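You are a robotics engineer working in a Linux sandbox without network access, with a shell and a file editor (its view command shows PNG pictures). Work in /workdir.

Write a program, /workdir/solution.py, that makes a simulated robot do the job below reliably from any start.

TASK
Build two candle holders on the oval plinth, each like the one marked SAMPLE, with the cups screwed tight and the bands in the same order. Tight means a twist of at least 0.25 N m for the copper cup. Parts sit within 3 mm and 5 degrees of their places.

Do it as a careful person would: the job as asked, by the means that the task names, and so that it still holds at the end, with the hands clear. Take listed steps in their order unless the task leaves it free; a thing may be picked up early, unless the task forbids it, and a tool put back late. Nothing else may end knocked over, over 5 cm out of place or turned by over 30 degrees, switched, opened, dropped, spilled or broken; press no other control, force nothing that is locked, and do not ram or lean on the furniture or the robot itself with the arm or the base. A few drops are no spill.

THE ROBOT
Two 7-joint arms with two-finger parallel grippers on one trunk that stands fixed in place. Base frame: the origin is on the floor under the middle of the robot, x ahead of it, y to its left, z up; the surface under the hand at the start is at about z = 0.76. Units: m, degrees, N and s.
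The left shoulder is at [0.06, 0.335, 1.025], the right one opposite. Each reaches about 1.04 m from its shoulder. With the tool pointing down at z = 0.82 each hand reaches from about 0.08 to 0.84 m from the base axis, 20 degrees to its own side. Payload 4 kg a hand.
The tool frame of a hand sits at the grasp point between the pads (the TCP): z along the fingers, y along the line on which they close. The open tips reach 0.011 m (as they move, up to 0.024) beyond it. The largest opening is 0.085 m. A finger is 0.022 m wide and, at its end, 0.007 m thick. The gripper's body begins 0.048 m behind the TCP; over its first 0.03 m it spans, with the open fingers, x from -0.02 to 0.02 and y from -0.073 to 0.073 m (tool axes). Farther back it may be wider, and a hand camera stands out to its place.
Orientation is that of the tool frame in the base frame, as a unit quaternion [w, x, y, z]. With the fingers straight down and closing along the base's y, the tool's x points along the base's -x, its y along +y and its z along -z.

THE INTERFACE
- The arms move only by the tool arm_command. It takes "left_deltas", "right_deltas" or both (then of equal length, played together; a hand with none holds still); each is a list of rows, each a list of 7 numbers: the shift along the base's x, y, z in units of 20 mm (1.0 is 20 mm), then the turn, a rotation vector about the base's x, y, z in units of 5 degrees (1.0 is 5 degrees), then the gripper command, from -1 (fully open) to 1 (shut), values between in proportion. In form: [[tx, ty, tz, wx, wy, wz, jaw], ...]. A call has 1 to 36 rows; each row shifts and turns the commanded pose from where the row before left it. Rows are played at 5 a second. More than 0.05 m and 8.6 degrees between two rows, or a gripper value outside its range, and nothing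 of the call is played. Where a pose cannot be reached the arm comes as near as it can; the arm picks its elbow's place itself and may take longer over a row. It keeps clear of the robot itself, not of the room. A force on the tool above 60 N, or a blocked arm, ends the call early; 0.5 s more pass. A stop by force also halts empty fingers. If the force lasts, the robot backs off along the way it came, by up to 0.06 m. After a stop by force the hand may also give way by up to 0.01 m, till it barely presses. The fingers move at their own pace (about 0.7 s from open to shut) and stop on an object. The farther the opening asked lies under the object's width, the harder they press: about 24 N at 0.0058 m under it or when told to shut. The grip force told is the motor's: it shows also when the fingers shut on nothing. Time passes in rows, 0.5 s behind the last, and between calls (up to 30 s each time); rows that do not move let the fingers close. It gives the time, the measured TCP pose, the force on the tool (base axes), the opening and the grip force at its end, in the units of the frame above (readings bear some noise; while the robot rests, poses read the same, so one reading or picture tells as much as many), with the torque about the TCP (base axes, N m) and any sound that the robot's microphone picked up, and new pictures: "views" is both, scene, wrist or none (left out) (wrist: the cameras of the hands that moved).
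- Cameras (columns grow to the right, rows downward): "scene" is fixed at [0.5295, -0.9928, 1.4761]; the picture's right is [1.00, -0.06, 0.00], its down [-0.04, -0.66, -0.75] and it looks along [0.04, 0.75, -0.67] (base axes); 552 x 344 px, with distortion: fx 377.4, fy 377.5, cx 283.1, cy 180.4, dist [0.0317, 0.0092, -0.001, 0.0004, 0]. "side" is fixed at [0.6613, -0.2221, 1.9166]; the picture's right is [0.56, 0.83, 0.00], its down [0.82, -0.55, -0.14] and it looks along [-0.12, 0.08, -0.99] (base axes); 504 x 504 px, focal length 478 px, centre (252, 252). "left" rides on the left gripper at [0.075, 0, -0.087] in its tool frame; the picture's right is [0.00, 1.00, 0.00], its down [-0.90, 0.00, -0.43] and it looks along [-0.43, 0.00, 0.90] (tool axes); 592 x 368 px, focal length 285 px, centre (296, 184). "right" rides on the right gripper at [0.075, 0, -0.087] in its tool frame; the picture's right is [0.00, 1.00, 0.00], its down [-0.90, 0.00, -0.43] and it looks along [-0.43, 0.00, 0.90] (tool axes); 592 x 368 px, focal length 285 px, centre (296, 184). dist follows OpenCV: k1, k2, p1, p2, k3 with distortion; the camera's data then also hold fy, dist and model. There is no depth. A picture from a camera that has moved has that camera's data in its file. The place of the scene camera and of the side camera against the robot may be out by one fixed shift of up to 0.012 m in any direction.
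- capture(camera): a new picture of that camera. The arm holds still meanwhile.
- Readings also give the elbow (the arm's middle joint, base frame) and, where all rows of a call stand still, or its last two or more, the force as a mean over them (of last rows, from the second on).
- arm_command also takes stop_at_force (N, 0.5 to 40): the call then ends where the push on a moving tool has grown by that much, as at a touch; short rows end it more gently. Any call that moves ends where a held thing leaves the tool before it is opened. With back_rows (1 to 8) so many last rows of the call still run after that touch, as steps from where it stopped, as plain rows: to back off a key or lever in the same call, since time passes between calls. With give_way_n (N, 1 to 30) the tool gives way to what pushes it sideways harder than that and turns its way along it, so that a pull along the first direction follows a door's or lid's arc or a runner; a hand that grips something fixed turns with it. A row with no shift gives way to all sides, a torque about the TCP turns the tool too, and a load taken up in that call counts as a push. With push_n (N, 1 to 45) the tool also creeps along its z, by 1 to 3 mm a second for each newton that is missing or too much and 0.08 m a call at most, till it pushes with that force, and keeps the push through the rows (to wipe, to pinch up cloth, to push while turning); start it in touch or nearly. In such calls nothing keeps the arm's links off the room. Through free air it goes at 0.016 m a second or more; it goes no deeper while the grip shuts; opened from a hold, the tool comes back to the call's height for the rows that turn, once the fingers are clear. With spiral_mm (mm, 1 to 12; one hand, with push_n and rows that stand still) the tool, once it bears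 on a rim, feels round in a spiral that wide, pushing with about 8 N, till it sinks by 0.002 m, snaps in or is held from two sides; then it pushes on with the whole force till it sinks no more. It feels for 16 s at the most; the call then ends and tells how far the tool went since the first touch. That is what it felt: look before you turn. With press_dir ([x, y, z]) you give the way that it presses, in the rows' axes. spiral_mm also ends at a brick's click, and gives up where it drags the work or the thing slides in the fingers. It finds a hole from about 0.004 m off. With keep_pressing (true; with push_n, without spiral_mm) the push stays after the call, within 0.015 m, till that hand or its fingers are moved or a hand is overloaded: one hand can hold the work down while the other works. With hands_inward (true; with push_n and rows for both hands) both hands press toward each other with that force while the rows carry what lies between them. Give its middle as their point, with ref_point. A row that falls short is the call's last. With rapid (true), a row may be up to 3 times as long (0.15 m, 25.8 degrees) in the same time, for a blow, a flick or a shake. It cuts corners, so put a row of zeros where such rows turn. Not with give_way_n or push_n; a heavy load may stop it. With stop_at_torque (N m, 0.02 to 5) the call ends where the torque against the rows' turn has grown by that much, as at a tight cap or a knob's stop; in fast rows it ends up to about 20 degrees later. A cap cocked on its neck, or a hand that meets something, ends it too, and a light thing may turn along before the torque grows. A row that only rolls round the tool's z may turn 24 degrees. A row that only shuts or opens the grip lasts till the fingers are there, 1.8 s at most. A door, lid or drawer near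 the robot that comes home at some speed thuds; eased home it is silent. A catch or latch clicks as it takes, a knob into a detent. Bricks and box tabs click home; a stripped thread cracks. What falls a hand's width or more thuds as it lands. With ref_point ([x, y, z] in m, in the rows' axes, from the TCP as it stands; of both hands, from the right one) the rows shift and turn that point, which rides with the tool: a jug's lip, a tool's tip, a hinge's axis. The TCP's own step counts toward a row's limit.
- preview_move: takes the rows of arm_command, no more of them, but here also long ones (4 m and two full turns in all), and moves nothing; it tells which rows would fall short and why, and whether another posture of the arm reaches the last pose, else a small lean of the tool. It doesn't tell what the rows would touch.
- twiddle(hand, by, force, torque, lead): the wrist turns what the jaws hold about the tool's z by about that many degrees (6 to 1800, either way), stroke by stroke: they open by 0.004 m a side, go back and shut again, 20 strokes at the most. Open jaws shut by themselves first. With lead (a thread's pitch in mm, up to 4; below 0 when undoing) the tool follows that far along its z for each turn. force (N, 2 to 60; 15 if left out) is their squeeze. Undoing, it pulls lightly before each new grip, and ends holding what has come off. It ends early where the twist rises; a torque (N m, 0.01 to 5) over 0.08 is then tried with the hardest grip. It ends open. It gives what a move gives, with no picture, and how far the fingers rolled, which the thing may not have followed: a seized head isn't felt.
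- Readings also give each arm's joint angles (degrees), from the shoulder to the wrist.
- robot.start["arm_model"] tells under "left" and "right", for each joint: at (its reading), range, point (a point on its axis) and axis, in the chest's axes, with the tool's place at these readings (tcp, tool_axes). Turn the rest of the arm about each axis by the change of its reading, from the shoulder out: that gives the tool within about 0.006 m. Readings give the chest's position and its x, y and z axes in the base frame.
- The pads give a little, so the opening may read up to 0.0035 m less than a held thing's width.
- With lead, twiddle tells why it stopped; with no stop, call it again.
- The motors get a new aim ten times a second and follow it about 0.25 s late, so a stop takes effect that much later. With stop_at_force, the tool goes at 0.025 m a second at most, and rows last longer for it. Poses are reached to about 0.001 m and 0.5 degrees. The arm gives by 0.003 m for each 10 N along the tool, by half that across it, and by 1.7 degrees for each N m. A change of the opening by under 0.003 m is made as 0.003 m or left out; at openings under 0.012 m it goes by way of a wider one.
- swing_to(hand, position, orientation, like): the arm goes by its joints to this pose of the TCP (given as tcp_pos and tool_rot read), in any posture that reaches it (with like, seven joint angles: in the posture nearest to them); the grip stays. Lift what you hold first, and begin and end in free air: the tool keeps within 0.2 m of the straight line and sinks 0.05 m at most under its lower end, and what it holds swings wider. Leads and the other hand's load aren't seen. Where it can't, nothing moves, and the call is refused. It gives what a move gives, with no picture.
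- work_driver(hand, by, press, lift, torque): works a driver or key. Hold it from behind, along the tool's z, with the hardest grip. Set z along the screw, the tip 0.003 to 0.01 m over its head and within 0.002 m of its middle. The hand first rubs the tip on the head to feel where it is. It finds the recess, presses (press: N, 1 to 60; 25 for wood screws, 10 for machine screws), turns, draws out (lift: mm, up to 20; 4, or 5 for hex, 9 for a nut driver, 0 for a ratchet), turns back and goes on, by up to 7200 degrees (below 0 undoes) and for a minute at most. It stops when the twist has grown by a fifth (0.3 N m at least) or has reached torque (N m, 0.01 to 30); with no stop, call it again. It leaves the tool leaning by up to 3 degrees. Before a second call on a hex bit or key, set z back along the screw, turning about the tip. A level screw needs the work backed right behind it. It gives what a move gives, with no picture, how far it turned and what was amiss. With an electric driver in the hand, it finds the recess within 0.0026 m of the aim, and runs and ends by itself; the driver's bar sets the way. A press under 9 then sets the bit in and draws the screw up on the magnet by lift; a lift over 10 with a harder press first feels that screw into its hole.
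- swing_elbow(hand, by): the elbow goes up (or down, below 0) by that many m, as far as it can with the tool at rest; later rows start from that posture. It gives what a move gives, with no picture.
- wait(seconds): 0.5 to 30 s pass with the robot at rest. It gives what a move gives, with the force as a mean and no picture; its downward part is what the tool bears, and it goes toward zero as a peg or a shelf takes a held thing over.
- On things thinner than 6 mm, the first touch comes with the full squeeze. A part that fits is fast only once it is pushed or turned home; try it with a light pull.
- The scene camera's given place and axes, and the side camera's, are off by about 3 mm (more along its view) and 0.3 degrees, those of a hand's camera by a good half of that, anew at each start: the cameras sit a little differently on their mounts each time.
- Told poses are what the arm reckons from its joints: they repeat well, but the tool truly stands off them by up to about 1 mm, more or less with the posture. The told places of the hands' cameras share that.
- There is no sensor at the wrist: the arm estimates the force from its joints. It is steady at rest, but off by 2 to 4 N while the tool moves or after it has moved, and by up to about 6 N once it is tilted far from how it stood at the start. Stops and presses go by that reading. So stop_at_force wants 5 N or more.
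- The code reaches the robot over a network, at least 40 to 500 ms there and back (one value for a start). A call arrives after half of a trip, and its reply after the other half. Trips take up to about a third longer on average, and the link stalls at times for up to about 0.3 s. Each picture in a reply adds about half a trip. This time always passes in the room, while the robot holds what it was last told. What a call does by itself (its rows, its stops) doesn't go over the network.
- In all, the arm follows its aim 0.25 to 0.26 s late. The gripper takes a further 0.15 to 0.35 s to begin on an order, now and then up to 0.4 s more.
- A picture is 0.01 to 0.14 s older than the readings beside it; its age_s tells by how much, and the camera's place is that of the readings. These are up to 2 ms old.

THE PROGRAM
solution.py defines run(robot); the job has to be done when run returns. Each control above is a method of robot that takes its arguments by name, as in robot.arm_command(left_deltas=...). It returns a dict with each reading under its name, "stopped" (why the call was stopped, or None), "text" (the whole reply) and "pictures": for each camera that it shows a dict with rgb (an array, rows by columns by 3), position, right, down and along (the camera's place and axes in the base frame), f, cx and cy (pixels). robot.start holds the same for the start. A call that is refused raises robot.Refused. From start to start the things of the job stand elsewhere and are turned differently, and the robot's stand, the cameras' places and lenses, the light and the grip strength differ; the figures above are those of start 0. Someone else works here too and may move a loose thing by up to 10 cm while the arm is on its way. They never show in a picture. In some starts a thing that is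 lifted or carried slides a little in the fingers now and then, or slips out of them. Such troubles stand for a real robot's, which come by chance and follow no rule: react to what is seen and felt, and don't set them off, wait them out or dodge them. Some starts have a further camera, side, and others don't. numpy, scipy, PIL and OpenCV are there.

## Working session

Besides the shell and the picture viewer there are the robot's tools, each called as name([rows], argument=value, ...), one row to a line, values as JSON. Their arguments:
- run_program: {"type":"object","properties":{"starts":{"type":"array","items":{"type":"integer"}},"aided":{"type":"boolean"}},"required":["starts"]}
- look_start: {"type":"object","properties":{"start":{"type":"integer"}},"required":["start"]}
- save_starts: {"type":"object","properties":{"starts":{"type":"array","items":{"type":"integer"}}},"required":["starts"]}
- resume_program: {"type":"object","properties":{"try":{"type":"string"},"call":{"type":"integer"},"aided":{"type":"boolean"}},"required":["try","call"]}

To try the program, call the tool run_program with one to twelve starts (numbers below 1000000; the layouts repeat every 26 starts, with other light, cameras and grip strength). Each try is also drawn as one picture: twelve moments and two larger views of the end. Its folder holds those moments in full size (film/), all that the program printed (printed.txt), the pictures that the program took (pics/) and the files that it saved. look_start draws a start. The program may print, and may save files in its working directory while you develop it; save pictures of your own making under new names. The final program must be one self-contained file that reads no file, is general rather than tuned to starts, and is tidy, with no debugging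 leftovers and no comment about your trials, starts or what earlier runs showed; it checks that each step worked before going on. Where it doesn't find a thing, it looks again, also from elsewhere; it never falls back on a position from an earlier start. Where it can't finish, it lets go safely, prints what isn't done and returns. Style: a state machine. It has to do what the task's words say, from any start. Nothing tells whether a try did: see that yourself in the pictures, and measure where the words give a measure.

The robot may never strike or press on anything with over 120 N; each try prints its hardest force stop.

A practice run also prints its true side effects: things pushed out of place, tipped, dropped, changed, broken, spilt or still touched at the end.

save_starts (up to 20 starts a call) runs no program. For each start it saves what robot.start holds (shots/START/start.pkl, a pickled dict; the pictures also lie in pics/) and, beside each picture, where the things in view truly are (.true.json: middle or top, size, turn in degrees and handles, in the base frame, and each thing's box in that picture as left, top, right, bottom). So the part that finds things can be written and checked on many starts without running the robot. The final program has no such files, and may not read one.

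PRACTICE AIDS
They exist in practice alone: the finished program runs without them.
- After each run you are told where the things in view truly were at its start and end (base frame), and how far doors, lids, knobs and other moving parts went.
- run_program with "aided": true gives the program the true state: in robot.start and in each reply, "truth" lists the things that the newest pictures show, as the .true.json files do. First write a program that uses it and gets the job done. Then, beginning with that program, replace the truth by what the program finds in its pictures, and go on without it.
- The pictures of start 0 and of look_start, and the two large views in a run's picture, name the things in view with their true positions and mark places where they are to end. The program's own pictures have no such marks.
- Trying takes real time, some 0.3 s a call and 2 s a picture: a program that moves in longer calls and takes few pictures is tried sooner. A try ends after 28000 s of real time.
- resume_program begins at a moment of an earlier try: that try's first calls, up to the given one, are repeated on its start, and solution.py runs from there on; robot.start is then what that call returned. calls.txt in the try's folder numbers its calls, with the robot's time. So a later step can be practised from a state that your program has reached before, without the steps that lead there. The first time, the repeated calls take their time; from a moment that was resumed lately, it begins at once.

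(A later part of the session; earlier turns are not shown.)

```bash
cd /workdir && sed -n 1,620p solution.py
```

```text
"""Build two candle holders on the oval plinth, like the sample.

The hand cameras find the plinth, the sample and the loose parts by fitting the parts' outlines to the edges in their
pictures. Each rod then gets a foot, a bead, a cup that is screwed tight, four bands in the sample's order and a candle.
Every part is looked at before it is gripped, while it is held and once it is in its place.

The class Job at the end is the state machine:

    get_ready > survey > examine > study_sample > choose
    choose > pick > line_up > put_on (> screw) > check > choose      a part goes onto its holder
    choose > pick > set_down > choose                                a part is stood up or moved out of the way
    choose > regrip > screw > check > choose                         a cup that was let go early is tightened
    choose > inspect > stop                                          all parts are in their places
    any state > recover > survey, or stop                            a check has failed
"""

import copy
from itertools import islice

import cv2
import numpy as np
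from scipy import ndimage
from scipy.spatial.transform import Rotation

X, Y, Z = np.eye(3)
TABLE = 0.76


# ---------------------------------------------------------------- geometry

def turn(axis, degrees):
    return Rotation.from_rotvec(np.asarray(axis, float) * degrees, degrees=True).as_matrix()


def unit(v):
    return v / np.maximum(np.linalg.norm(v, axis=-1, keepdims=True), 1e-12)


def heading(v):
    return float(np.degrees(np.arctan2(v[1], v[0])))


def level(degrees):
    """The level unit vector with this heading."""
    return np.array([np.cos(np.radians(degrees)), np.sin(np.radians(degrees)), 0])


def apart(a, b):
    """Distance between two points, seen from above."""
    return float(np.hypot(a[0] - b[0], a[1] - b[1]))


def angle(a, b):
    return float(np.degrees(np.arccos(np.clip(unit(a) @ unit(b), -1, 1))))


def swing(a, b):
    """The smallest rotation that takes direction a to direction b."""
    axis = np.cross(a, b)
    return turn(unit(axis) if np.linalg.norm(axis) > 1e-9 else X, angle(a, b))


def lattice(reach, n, dimensions):
    """Points on a grid of n a side in the first axes, around zero."""
    axes = [np.linspace(-reach, reach, n)] * dimensions + [[0.0]] * (3 - dimensions)
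    return np.stack(np.meshgrid(*axes), -1).reshape(-1, 3)


def circle(z, radius, n=24):
    """Points round the z axis; mm in, m out."""
    a = (np.arange(n) + 0.5) * 2 * np.pi / n
    return np.column_stack([radius * np.cos(a), radius * np.sin(a), np.full(n, z)]) / 1000


def ramp(value, zero, one):
    return np.clip((value - zero) / (one - zero), 0, 1)


def last_of(entry):
    return entry[-1]


class Pose:
    """A rigid frame: origin p and axes R."""

    def __init__(self, p=(0, 0, 0), R=np.eye(3)):
        self.p, self.R = np.array(p, float), np.array(R, float)

    def __mul__(self, other):
        return Pose(self.p + self.R @ other.p, self.R @ other.R)

    def inverse(self):
        return Pose(-self.R.T @ self.p, self.R.T)

    def apply(self, points):
        return np.asarray(points) @ self.R.T + self.p

    def shifted(self, by):
        return Pose(self.p + by, self.R)

    def turned(self, R, pivot):
        return Pose(pivot + R @ (self.p - pivot), R @ self.R)

    def distance(self, other):
        """The distance and the angle between the two poses."""
        spin = Rotation.from_matrix(self.R.T @ other.R).magnitude()
        return float(np.linalg.norm(self.p - other.p)), float(np.degrees(spin))

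    @property
    def axis(self):
        return self.R[:, 2]


# ---------------------------------------------------------------- shapes of the parts (mm)

class Piece:
    """A convex turned body: a profile of (z, radius), a bore (radius, from z), a stretch and a place along x."""

    def __init__(self, profile, bore=(0, 0), stretch=0.0, x=0.0):
        self.z, self.r = np.array(profile, float).T / 1000
        self.bore, self.stretch, self.x = np.array(bore) / 1000, stretch / 1000, x / 1000
        self.cloud = np.vstack([self.ring(z, r) for z, r in profile])

    def ring(self, z, radius):
        points = circle(z, radius, 48)
        return points + (self.x + self.stretch * np.sign(points[:, :1])) * X

    def contains(self, points, skin):
        z = points[..., 2]
        rho = np.hypot(np.maximum(np.abs(points[..., 0] - self.x) - self.stretch, 0), points[..., 1])
        solid = (z > self.z[0] + skin) & (z < self.z[-1] - skin) & (rho < np.interp(z, self.z, self.r) - skin)
        return solid & ~((rho < self.bore[0] + skin) & (z > self.bore[1] - skin)) if self.bore[0] else solid


class Shape:
    """A part as pieces and sharp rims (z, radius) of its first piece; the origin is the middle of its underside.

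    Extras take up room but have no edges that a picture can be trusted to show.
    """

    RAY = np.concatenate([np.arange(1, 21) * 0.002, 0.04 + np.arange(1, 31) * 0.005])

    def __init__(self, pieces, rims, extras=()):
        self.pieces, self.solids = pieces, [*pieces, *extras]
        self.rims = [pieces[0].ring(z, r) for z, r in rims]
        self.cloud = np.vstack([piece.cloud for piece in self.solids])
        self.height = max(piece.z[-1] for piece in pieces)
        self.radius = self.cloud[:, 1].max()

    def outline(self, view, pose):
        """Visible points on the silhouette and the rims, and their normals in the picture."""
        loops = [pose.apply(rim) for rim in self.rims]
        for piece in self.pieces:
            cloud = pose.apply(piece.cloud)
            loops.append(cloud[cv2.convexHull(view.project(cloud).astype(np.float32), returnPoints=False)[:, 0]])
        points, normals = [], []
        for loop in loops:
            loop = np.vstack([loop, loop[:1]])
            steps = np.diff(view.project(loop), axis=0)
            run = np.concatenate([[0], np.cumsum(np.linalg.norm(steps, axis=1))])
            at = np.linspace(0, run[-1], int(np.clip(run[-1] / 3, 12, 160)), endpoint=False)
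            points.append(np.column_stack([np.interp(at, run, loop[:, k]) for k in range(3)]))
            way = steps[np.clip(np.searchsorted(run, at, "right") - 1, 0, len(steps) - 1)]
            normals.append(unit(way[:, ::-1] * [1, -1]))
        points, normals = np.vstack(points), np.vstack(normals)
        seen = view.shows(points) & ~self.hides(pose, points, view.pose.p, 0.0003)
        return points[seen], normals[seen]

    def hides(self, pose, points, eye, skin):
        """Which of the points the shape, at this pose and less a skin, hides from the eye."""
        rays = pose.inverse().apply(points[:, None] + unit(eye - points)[:, None] * self.RAY[:, None])
        return np.any([piece.contains(rays, skin).any(axis=1) for piece in self.pieces], axis=0)


def rod(x):
    return Piece([(16, 3), (67, 3)], x=x)


def banded_cup(bands):
    top = 35.5 + 18 * bands
    return Shape([Piece([(top, 24.7), (108, 24.7), (113, 23)]), Piece([(0, 25.6), (2.7, 28.5), (top, 28.5)])],
                 [(113, 23), (113, 19.3), (top, 28.5)])


SHAPES = {
    "band": Shape([Piece([(0, 28.4), (1.3, 29.1), (16.3, 29.1), (17.8, 28.4)], bore=(25.5, 0))],
                  [(17.8, 28.4), (17.8, 25.5), (0, 25.5)]),
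    "foot": Shape([Piece([(0, 28.4), (4, 28.4), (8, 27.9), (12, 26.6), (14, 25.2), (16, 22.5), (18.5, 16), (20, 8)])],
                  [(20, 4.5), (0, 28.4), (0, 4.5)]),
    "bead": Shape([Piece([(0, 7.4), (22, 7.4)])], [(22, 7.4), (22, 4.6)],
                  [Piece([(0, 10), (6, 17.2), (16, 17.2), (22, 10)])]),
    "candle": Shape([Piece([(0, 17.2), (37.8, 17.2)])], [(37.8, 17.2), (0, 17.2)], [Piece([(38, 4), (56, 2)])]),
    "cup": banded_cup(0),
    "plinth": Shape([Piece([(0, 42.8), (14.5, 42.8)], stretch=56), rod(-55), rod(55)], [(14.5, 42.8)]),
    "sample": Shape([Piece([(2.7, 28.5), (108, 28.5)]), Piece([(113, 17.2), (135, 17.2)])], [(36, 28.5), (135, 17.2)],
                    [Piece([(-100, 50), (-42, 50)]), Piece([(0, 30), (113, 30)]), Piece([(135, 4), (153, 4)])]),
}
BAND_HEIGHT = 0.018
WICK = Shape([Piece([(38, 2), (43, 3.6), (56, 0.3)])], [])


class Thing:
    """A part in the room; merit tells how well the pictures bear it out."""

    def __init__(self, kind, pose, colour=None, merit=0.0):
        self.kind, self.pose, self.colour, self.merit = kind, pose, colour, merit
        self.shape = SHAPES[kind]

    @property
    def middle(self):
        return self.pose.apply(Z * self.shape.height / 2)

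    @property
    def cloud(self):
        return self.pose.apply(self.shape.cloud)

    @property
    def lowest(self):
        return self.cloud[:, 2].min()

    @property
    def tilt(self):
        return angle(self.pose.axis, Z)

    @property
    def upright(self):
        return self.tilt < (15 if self.kind == "bead" else 8)

    @property
    def name(self):
        return f"{self.colour} band" if self.colour else self.kind

    def prisms(self):
        """The room that it takes up, as rows of: both ends of a level line, a radius round it and a top."""
        rows = []
        for piece in self.shape.solids:
            radius = piece.r.max()
            inset = min(radius, np.ptp(piece.z)) / 2 * np.sin(np.radians(self.tilt))
            a = self.pose.apply([piece.x - piece.stretch, 0, piece.z[0] + inset])
            b = self.pose.apply([piece.x + piece.stretch, 0, piece.z[-1] - inset])
            rows.append([*a[:2], *b[:2], radius, self.pose.apply(piece.cloud)[:, 2].max()])
        return rows


# ---------------------------------------------------------------- pictures and edge fitting

EDGE = 0.025


class View:
    """One picture with the pose of its camera (x right, y down, z along).

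    Colours are told against white, the table's colour in this camera.
    """

    def __init__(self, picture, pose, white=(1, 1, 1)):
        self.pose, self.f = pose, picture["f"]
        self.centre = np.array([picture["cx"], picture["cy"]]) - 0.5
        self.rgb = cv2.GaussianBlur(picture["rgb"].astype(np.float32), (0, 0), 0.7)
        self.tone = np.log(self.rgb + 60)
        self.slopes = [cv2.Sobel(self.tone, cv2.CV_32F, *d, scale=1 / 8) for d in ((1, 0), (0, 1))]
        tint = np.log((self.rgb + 10) / (np.float32(white) + 10))
        red, yellow = tint[..., 0] - tint[..., 1], tint[..., 1] - tint[..., 2]
        light = tint.mean(axis=2)
        self.maps = {
            "light": light,
            "pink": ramp(red - yellow, 0.15, 0.28) * ramp(-yellow, 0.05, 0.13),
            "copper": ramp(red, 0.07, 0.14) * ramp(yellow, -0.04, 0.02),
            "brass": ramp(yellow - red, 0.05, 0.13) * ramp(yellow, 0.03, 0.1),
            "strange": ramp(np.hypot(red, yellow), 0.07, 0.12) * ramp(light, 0.15, 0.05),
            "dark": ramp(light, -0.15, -0.25),
        }
        self.clear = np.zeros(self.rgb.shape[:2], np.uint8)
        self.clear[3:-3, 3:-3] = 1
        self.blockers = []

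    def without(self, clouds):
        """The same view with the convex bodies round these point clouds masked out."""
        view = copy.copy(self)
        view.clear = self.clear.copy()
        for cloud in clouds:
            corners = cv2.convexHull(np.round(self.project(cloud)).astype(np.int32))
            cv2.fillConvexPoly(view.clear, corners, 0)
            cv2.polylines(view.clear, [corners], True, 0, 5)
        return view

    def behind(self, things):
        """The same view, blind to what these things hide."""
        view = copy.copy(self)
        view.blockers = things
        return view

    def softened(self):
        """The same view with wider edges, for a coarse search."""
        view = copy.copy(self)
        view.slopes = [2 * cv2.GaussianBlur(slope, (0, 0), 2) for slope in self.slopes]
        return view

    def project(self, points):
        q = (points - self.pose.p) @ self.pose.R
        return np.clip(q[..., :2] / np.maximum(q[..., 2:], 0.01) * self.f + self.centre, -9999, 9999)

    @staticmethod
    def sample(image, uv):
        if uv.size == 0:
            return np.zeros(uv.shape[:-1] + image.shape[2:], image.dtype)
        grid = uv.reshape(-1, uv.shape[-2], 2).astype(np.float32)
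        return cv2.remap(image, grid, None, cv2.INTER_LINEAR).reshape(uv.shape[:-1] + image.shape[2:])

    def shows(self, points):
        seen = self.sample(self.clear, self.project(points)) > 0
        for thing in self.blockers:
            seen[seen] = ~thing.shape.hides(thing.pose, points[seen], self.pose.p, -0.001)
        return seen

    def colour(self, name, points):
        return self.sample(self.maps[name], self.project(points))

    def edges(self, uv, normals):
        """Strength of the edges at these pixels, as far as they run square to the normals."""
        du, dv = (self.sample(slope, uv) for slope in self.slopes)
        nu, nv = normals[..., :1], normals[..., 1:]
        across, along = (np.linalg.norm(s, axis=-1) for s in (du * nu + dv * nv, dv * nu - du * nv))
        return np.maximum(across - 0.7 * along, 0)

    def nearest_edges(self, points, normals, reach):
        """Offset to the likeliest edge within reach (pixels) of each point, and how far to trust it."""
        offsets = np.arange(-reach - 0.5, reach + 0.75, 0.5)
        strength = self.edges(self.project(points)[:, None] + normals[:, None] * offsets[:, None], normals[:, None])
        before, here, after = strength[:, :-2], strength[:, 1:-1], strength[:, 2:]
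        trust = here / (here + EDGE) * ((here >= before) & (here > after))
        best = np.argmax(trust * np.exp(-0.5 * (offsets[1:-1] / (0.7 * reach)) ** 2), axis=1)
        a, b, c, trust = (m[np.arange(len(points)), best] for m in (before, here, after, trust))
        return offsets[1:-1][best] + np.clip(0.25 * (a - c) / np.minimum(a - 2 * b + c, -1e-9), -0.5, 0.5), trust

    def jacobian(self, points, normals, pivot):
        """Pixels along the normals for each metre of shift and radian of turn about the pivot."""
        q = (points - self.pose.p) @ self.pose.R
        pull = np.column_stack([normals, -(normals * q[:, :2]).sum(axis=1) / q[:, 2]]) * self.f / q[:, 2:]
        pull = pull @ self.pose.R.T
        return np.hstack([pull, np.cross(points - pivot, pull)])


def search(shape, views, poses, shifts):
    """Of these poses, each with each shift, the one whose outline lies best on edges."""
    scores = np.zeros((len(poses), len(shifts)))
    for score, pose in zip(scores, poses):
        count = 20
        for view in views:
            points, normals = shape.outline(view, pose)
            strength = view.edges(view.project(points + shifts[:, None]), normals)
            score += (strength / (strength + 2 * EDGE)).sum(axis=1)
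            count += len(points)
        score /= count
    which, shift = np.unravel_index(np.argmax(scores), scores.shape)
    return poses[which].shifted(shifts[shift])


def fit(shape, views, pose, slack, axes=np.eye(3), reaches=(3, 2, 2, 2)):
    """Move the pose till the shape's outline lies on edges.

    slack is how far it may plausibly go along the axes (mm) and about them (degrees).
    Returns the pose and the share of the outline that edges bear out.
    """
    freedom = np.kron(np.diag([0.001, np.pi / 180]), axes) * slack
    moved, support = np.zeros(6), 0.0
    for reach in reaches:
        pivot = pose.apply(Z * shape.height / 2)
        rows, gaps, trusts = [], [], []
        for view in views:
            points, normals = shape.outline(view, pose)
            gap, trust = view.nearest_edges(points, normals, reach)
            rows.append(view.jacobian(points, normals, pivot) @ freedom)
            gaps.append(gap)
            trusts.append(trust)
        rows, gaps, trusts = np.vstack(rows), np.concatenate(gaps), np.concatenate(trusts)
        if len(gaps) < 12:
            return pose, 0.0
        step = np.zeros(6)
        for scale in (reach, 0.5 * reach, 0.3 * reach, 0.3 * reach):
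            weights = trusts ** 2 / (1 + ((gaps - rows @ step) / scale) ** 2) ** 2
            step = np.linalg.solve(rows.T @ (rows * weights[:, None]) + np.eye(6), rows.T @ (weights * gaps) - moved)
        moved += step
        support = float(np.mean(np.minimum(2 * trusts, 1) ** 2 * np.exp(-0.5 * (gaps - rows @ step) ** 2)))
        shift, spin = np.split(freedom @ step, 2)
        pose = pose.turned(Rotation.from_rotvec(spin).as_matrix(), pivot).shifted(shift)
    return pose, support


# ---------------------------------------------------------------- the hand camera's true place

MOUNT = Pose([0.075, 0, -0.087], turn(Y, -25.5) @ turn(Z, 90))

# Edges of an open finger's pad in the tool frame (mm): from, to, the way to the brighter side.
PAD_EDGES = [((11, 43.9, -24), (11, 43.9, 4), Y), ((11, 49.05, -24), (11, 49.05, -6), -Y),
             ((-10.8, 42.5, -22), (-10.8, 42.5, 4), -X), ((-6, 42.5, 11), (6, 42.5, 11), Z),
             ((11, 43, 7.45), (11, 47, 7.45), Z)]


def find_mount(pictures):
    """The camera's pose in the tool frame, from where these pictures show the open fingers."""
    view = View(pictures[0], MOUNT)
    greys = [cv2.GaussianBlur(picture["rgb"].mean(axis=2, dtype=np.float32), (0, 0), 0.8) for picture in pictures]
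    points, normals = [], []
    for first, last, bright in PAD_EDGES:
        for mirror in ([1, 1, 1], [1, -1, 1]):
            line = np.linspace(first, last, 12) * mirror / 1000
            uv = view.project(line)
            normal = unit(uv[-1] - uv[0])[::-1] * [1, -1]
            points += list(line)
            normals += [normal * np.sign((view.project(line[0] + bright * mirror / 1000) - uv[0]) @ normal)] * 12
    shift = np.zeros(3)
    for reach, n, width in ((0.008, 21, 2), (0.001, 11, 1), (0.0002, 7, 1)):
        shifts = shift + lattice(reach, n, 3)
        uv, step = view.project(np.array(points) + shifts[:, None]), width * np.array(normals)
        rises = np.hstack([view.sample(grey, uv + step) - view.sample(grey, uv - step) for grey in greys])
        shift = shifts[np.argmax((np.sign(rises) * np.sqrt(np.abs(rises))).sum(axis=1))]
    return MOUNT.shifted(-shift)


# ---------------------------------------------------------------- finding the parts

class Chart:
    """A grid of square cells, on which pictures are laid out as seen at a given height above the table."""

    def __init__(self, low, high, cell):
        self.cell = cell
        self.xy = np.stack(np.meshgrid(*[np.arange(a, b, cell) for a, b in zip(low, high)], indexing="ij"), -1)

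    def pixels(self, view, height):
        return view.project(np.dstack([self.xy, np.full(self.xy.shape[:2], TABLE + height)]))

    def colour(self, views, name, height):
        """The mean of a colour over the views that see each cell."""
        total = seen = 0.0
        for view in views:
            uv = self.pixels(view, height)
            clear = view.sample(view.clear, uv).astype(np.float32)
            total, seen = total + clear * view.sample(view.maps[name], uv), seen + clear
        return total / np.maximum(seen, 1)

    def rings(self, views, height, radii):
        """How well edges lie on circles of these radii about each cell."""
        n = int(max(radii) / self.cell) + 3
        x, y = np.mgrid[-n:n + 1, -n:n + 1] * self.cell
        ring = sum(np.exp(-0.5 * ((np.hypot(x, y) - r) / (0.7 * self.cell)) ** 2) for r in radii)
        ring, bearing = ring / ring.sum(), 2 * np.arctan2(y, x)
        along, across, seen = np.zeros((3, *self.xy.shape[:2]), np.float32)
        for view in views:
            uv = self.pixels(view, height)
            blur = 0.4 * self.cell * view.f / max(view.pose.p[2] - TABLE - height, 0.05)
            tone = view.sample(cv2.GaussianBlur(view.tone, (0, 0), blur), uv)
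            clear = cv2.erode(view.sample(view.clear, uv), np.ones((3, 3), np.uint8))
            dx, dy = (cv2.Sobel(tone, cv2.CV_32F, *d, scale=1 / 8) for d in ((0, 1), (1, 0)))
            xx, yy, xy = (dx * dx).sum(axis=2), (dy * dy).sum(axis=2), (dx * dy).sum(axis=2)
            size = np.sqrt(xx + yy)
            weight = clear / ((size + 1e-4) * (size + 2 * EDGE))
            along, across, seen = along + weight * (xx - yy), across + weight * 2 * xy, seen + clear
        score = cv2.filter2D(along, -1, ring * np.cos(bearing)) + cv2.filter2D(across, -1, ring * np.sin(bearing))
        return score / (cv2.filter2D(seen, -1, ring) + 0.3)

    def peaks(self, score, least, spacing, most):
        """The cells of the highest local maxima, best first."""
        cells = np.argwhere((score > least) & (score == ndimage.maximum_filter(score, int(spacing / self.cell))))
        best = []
        for cell in cells[np.argsort(-score[tuple(cells.T)])]:
            if len(best) < most and all(apart(cell, other) * self.cell > spacing / 2 for other in best):
                best.append(tuple(cell))
        return best

    def spot(self, cell):
        return np.array([*self.xy[cell], TABLE])


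def hue(views, name, points):
    """A colour's values at those of the points that each view shows."""
    values = np.concatenate([view.colour(name, points)[view.shows(points)] for view in views])
    return values if len(values) else np.zeros(1)


def lying(kind, middle, toward):
    """The pose of a part on its side, with its top toward this heading."""
    droop = 3.0 if kind == "cup" else 0
    pose = Pose(middle, turn(Z, toward) @ turn(Y, 90 + droop))
    rest = 0.027 if kind == "cup" else SHAPES[kind].radius
    return pose.shifted(Z * (TABLE + rest - middle[2]) - pose.axis * SHAPES[kind].height / 2)


def band_colour(views, pose):
    """The colour of a band's top face, or None where that is no band's."""
    rim = pose.apply(circle(18, 26.7))
    if hue(views, "pink", rim).mean() > 0.5:
        return "pink"
    if hue(views, "copper", rim).mean() > 0.3:
        return None
    contrast = np.median(hue(views, "light", rim)) - np.median(hue(views, "light", pose.apply(circle(0, 40))))
    return "black" if contrast < -0.2 else "silver" if contrast > -0.05 else None


# For each kind of part: its colour, points in it that show this colour, and the least share that must.
LOOKS = {
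    "foot": ("copper", np.vstack([circle(9, 24), circle(14, 18)]), 0.3),
    "bead": ("brass", np.vstack([circle(22, 6), circle(12, 5)]), 0.06),
    "candle": ("pink", np.vstack([circle(38, 12), circle(20, 8)]), 0.6),
    "cup": ("copper", np.vstack([circle(z, 18, 12) for z in (12, 35, 58, 80, 102)]), 0.25),
}
# For each kind of part: the height and radii of the circles that it shows from above, and how many guesses to try.
RIMS = {
    "band": (0.018, (0.0284, 0.0255), 16),
    "foot": (0.003, (0.0285,), 20),
    "bead": (0.022, (0.0075, 0.0045), 12),
    "candle": (0.038, (0.017,), 8),
    "cup": (0.113, (0.024, 0.0193), 4),
}


def halo(views, thing, colour):
    """How much of the thing's close surroundings in the pictures has this colour."""
    values = []
    for view in views:
        corners = cv2.convexHull(view.project(thing.cloud).astype(np.float32))[:, 0]
        uv = corners + 6 * unit(corners - corners.mean(axis=0))
        values += list(view.sample(view.maps[colour], uv)[view.sample(view.clear, uv) > 0])
    return float(np.mean(values)) if values else 1.0


def hollow(thing, views):
    """How much darker the hole in the thing's upper end is than the face round it."""
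    end = thing.shape.height * 1000 * (thing.tilt < 90)
    face, hole = (hue(views, "light", thing.pose.apply(circle(end, radius))).mean() for radius in (6, 2))
    return face - hole


def coloured(thing, views):
    """Whether the thing has the colours of its kind; a band is told its colour."""
    if thing.kind == "band":
        thing.colour = band_colour(views, thing.pose)
        return thing.colour is not None
    if thing.kind == "bead" and thing.tilt < 45:
        tinted = hue(views, "brass", thing.pose.apply(circle(11, 14))).mean() > 0.3
        if tinted or thing.merit < 0.65 and hollow(thing, views) < 0.1:
            return False
    if thing.kind in LOOKS:
        name, points, least = LOOKS[thing.kind]
        return hue(views, name, thing.pose.apply(points)).mean() > least
    return True


def verify(kind, views, poses, reach, alone=True):
    """The thing of this kind near one of these poses and as high, where the views bear it out; else None.

    A thing that is taken to stand alone has to have bare table round it.
    """
    shape = SHAPES[kind]
    shares = [view.shows(poses[0].apply(shape.cloud)).mean() for view in views]
    if max(shares) < 0.6:
        return None
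    views = [view for view, share in zip(views, shares) if share > 0.3]
    pose = search(shape, views, poses, lattice(reach, 2 * int(reach / 0.001) + 1, 2))
    pose, support = fit(shape, views, pose, (3, 3, 0.5, 0, 0, 4))
    thing = Thing(kind, pose)
    thing.merit = support - 0.6 * alone * max(halo(views, thing, "strange") - 0.25, 0)
    return thing if thing.merit > (0.42 if kind in ("bead", "plinth") else 0.49) and coloured(thing, views) else None


def guess_upright(chart, views):
    for kind, (height, radii, most) in RIMS.items():
        score = chart.rings(views, height, radii)
        if kind in LOOKS:
            tint = chart.colour(views, LOOKS[kind][0], height)
            score = score * (cv2.blur(tint, (int(1.4 * radii[0] / chart.cell),) * 2) > LOOKS[kind][2] / 3)
        for cell in chart.peaks(score, 0.12, 0.03, most):
            yield kind, [Pose(chart.spot(cell))], 0.005


def guess_lying_cups(chart, views):
    tint = chart.colour(views, "copper", 0.027)
    length, width = SHAPES["cup"].height, 0.05
    n = int((length / 2 + 0.02) / chart.cell)
    x, y = np.mgrid[-n:n + 1, -n:n + 1] * chart.cell
    headings, scores = np.arange(0, 180, 10), []
    for toward in headings:
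        c, s, _ = level(toward)
        beyond = np.maximum(np.abs(x * c + y * s) - length / 2, np.abs(y * c - x * s) - width / 2)
        inside, around = beyond < 0, (beyond > 0.004) & (beyond < 0.012)
        scores.append(cv2.filter2D(tint, -1, inside / inside.sum() - around / around.sum()))
    for cell in chart.peaks(np.max(scores, axis=0), 0.3, length / 2, 10):
        toward = headings[np.argmax([score[cell] for score in scores])]
        ways = [toward + stray + flip for stray in (-8, -4, 0, 4, 8) for flip in (0, 180)]
        yield "cup", [lying("cup", chart.spot(cell), way) for way in ways], 0.007


def find_parts(views, low, high):
    """The loose parts that the views show on the table between these corners."""
    fine, coarse = Chart(low, high, 0.0015), Chart(low, high, 0.003)
    guesses = [*guess_upright(fine, views), *guess_lying_cups(coarse, views)]
    found = [verify(kind, views, poses, reach) for kind, poses, reach in guesses]
    things = []
    for thing in sorted(filter(None, found), key=lambda thing: -thing.merit):
        if Room(things).distance(thing.middle) > 0.6 * thing.shape.radius:
            things.append(thing)
    return things


def find_plinth(views, low, high):
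    """The plinth, by the half circles at its ends; None where the views show none."""
    chart = Chart(low, high, 0.002)
    ends = [chart.spot(cell) for cell in chart.peaks(chart.rings(views, 0.015, (0.043,)), 0.08, 0.02, 20)]
    found = [verify("plinth", views, [Pose((a + b) / 2, turn(Z, heading(b - a)))], 0.003)
             for i, a in enumerate(ends) for b in ends[:i] if abs(apart(a, b) - 0.112) < 0.008]
    return max(filter(None, found), key=lambda thing: thing.merit, default=None)


def find_clutter(views, known, low, high):
    """Prisms round whatever else looks unlike the table."""
    chart = Chart(low, high, 0.004)
    views = [view.without([thing.cloud for thing in known]) for view in views]
    strange = np.maximum(*(chart.colour(views, name, 0.005) for name in ("strange", "dark"))) > 0.7
    strange = ndimage.binary_opening(strange, np.ones((5, 5)))
    return [[*xy, *xy, 0.008, TABLE + 0.03] for xy in chart.xy[::3, ::3][strange[::3, ::3]]]
```

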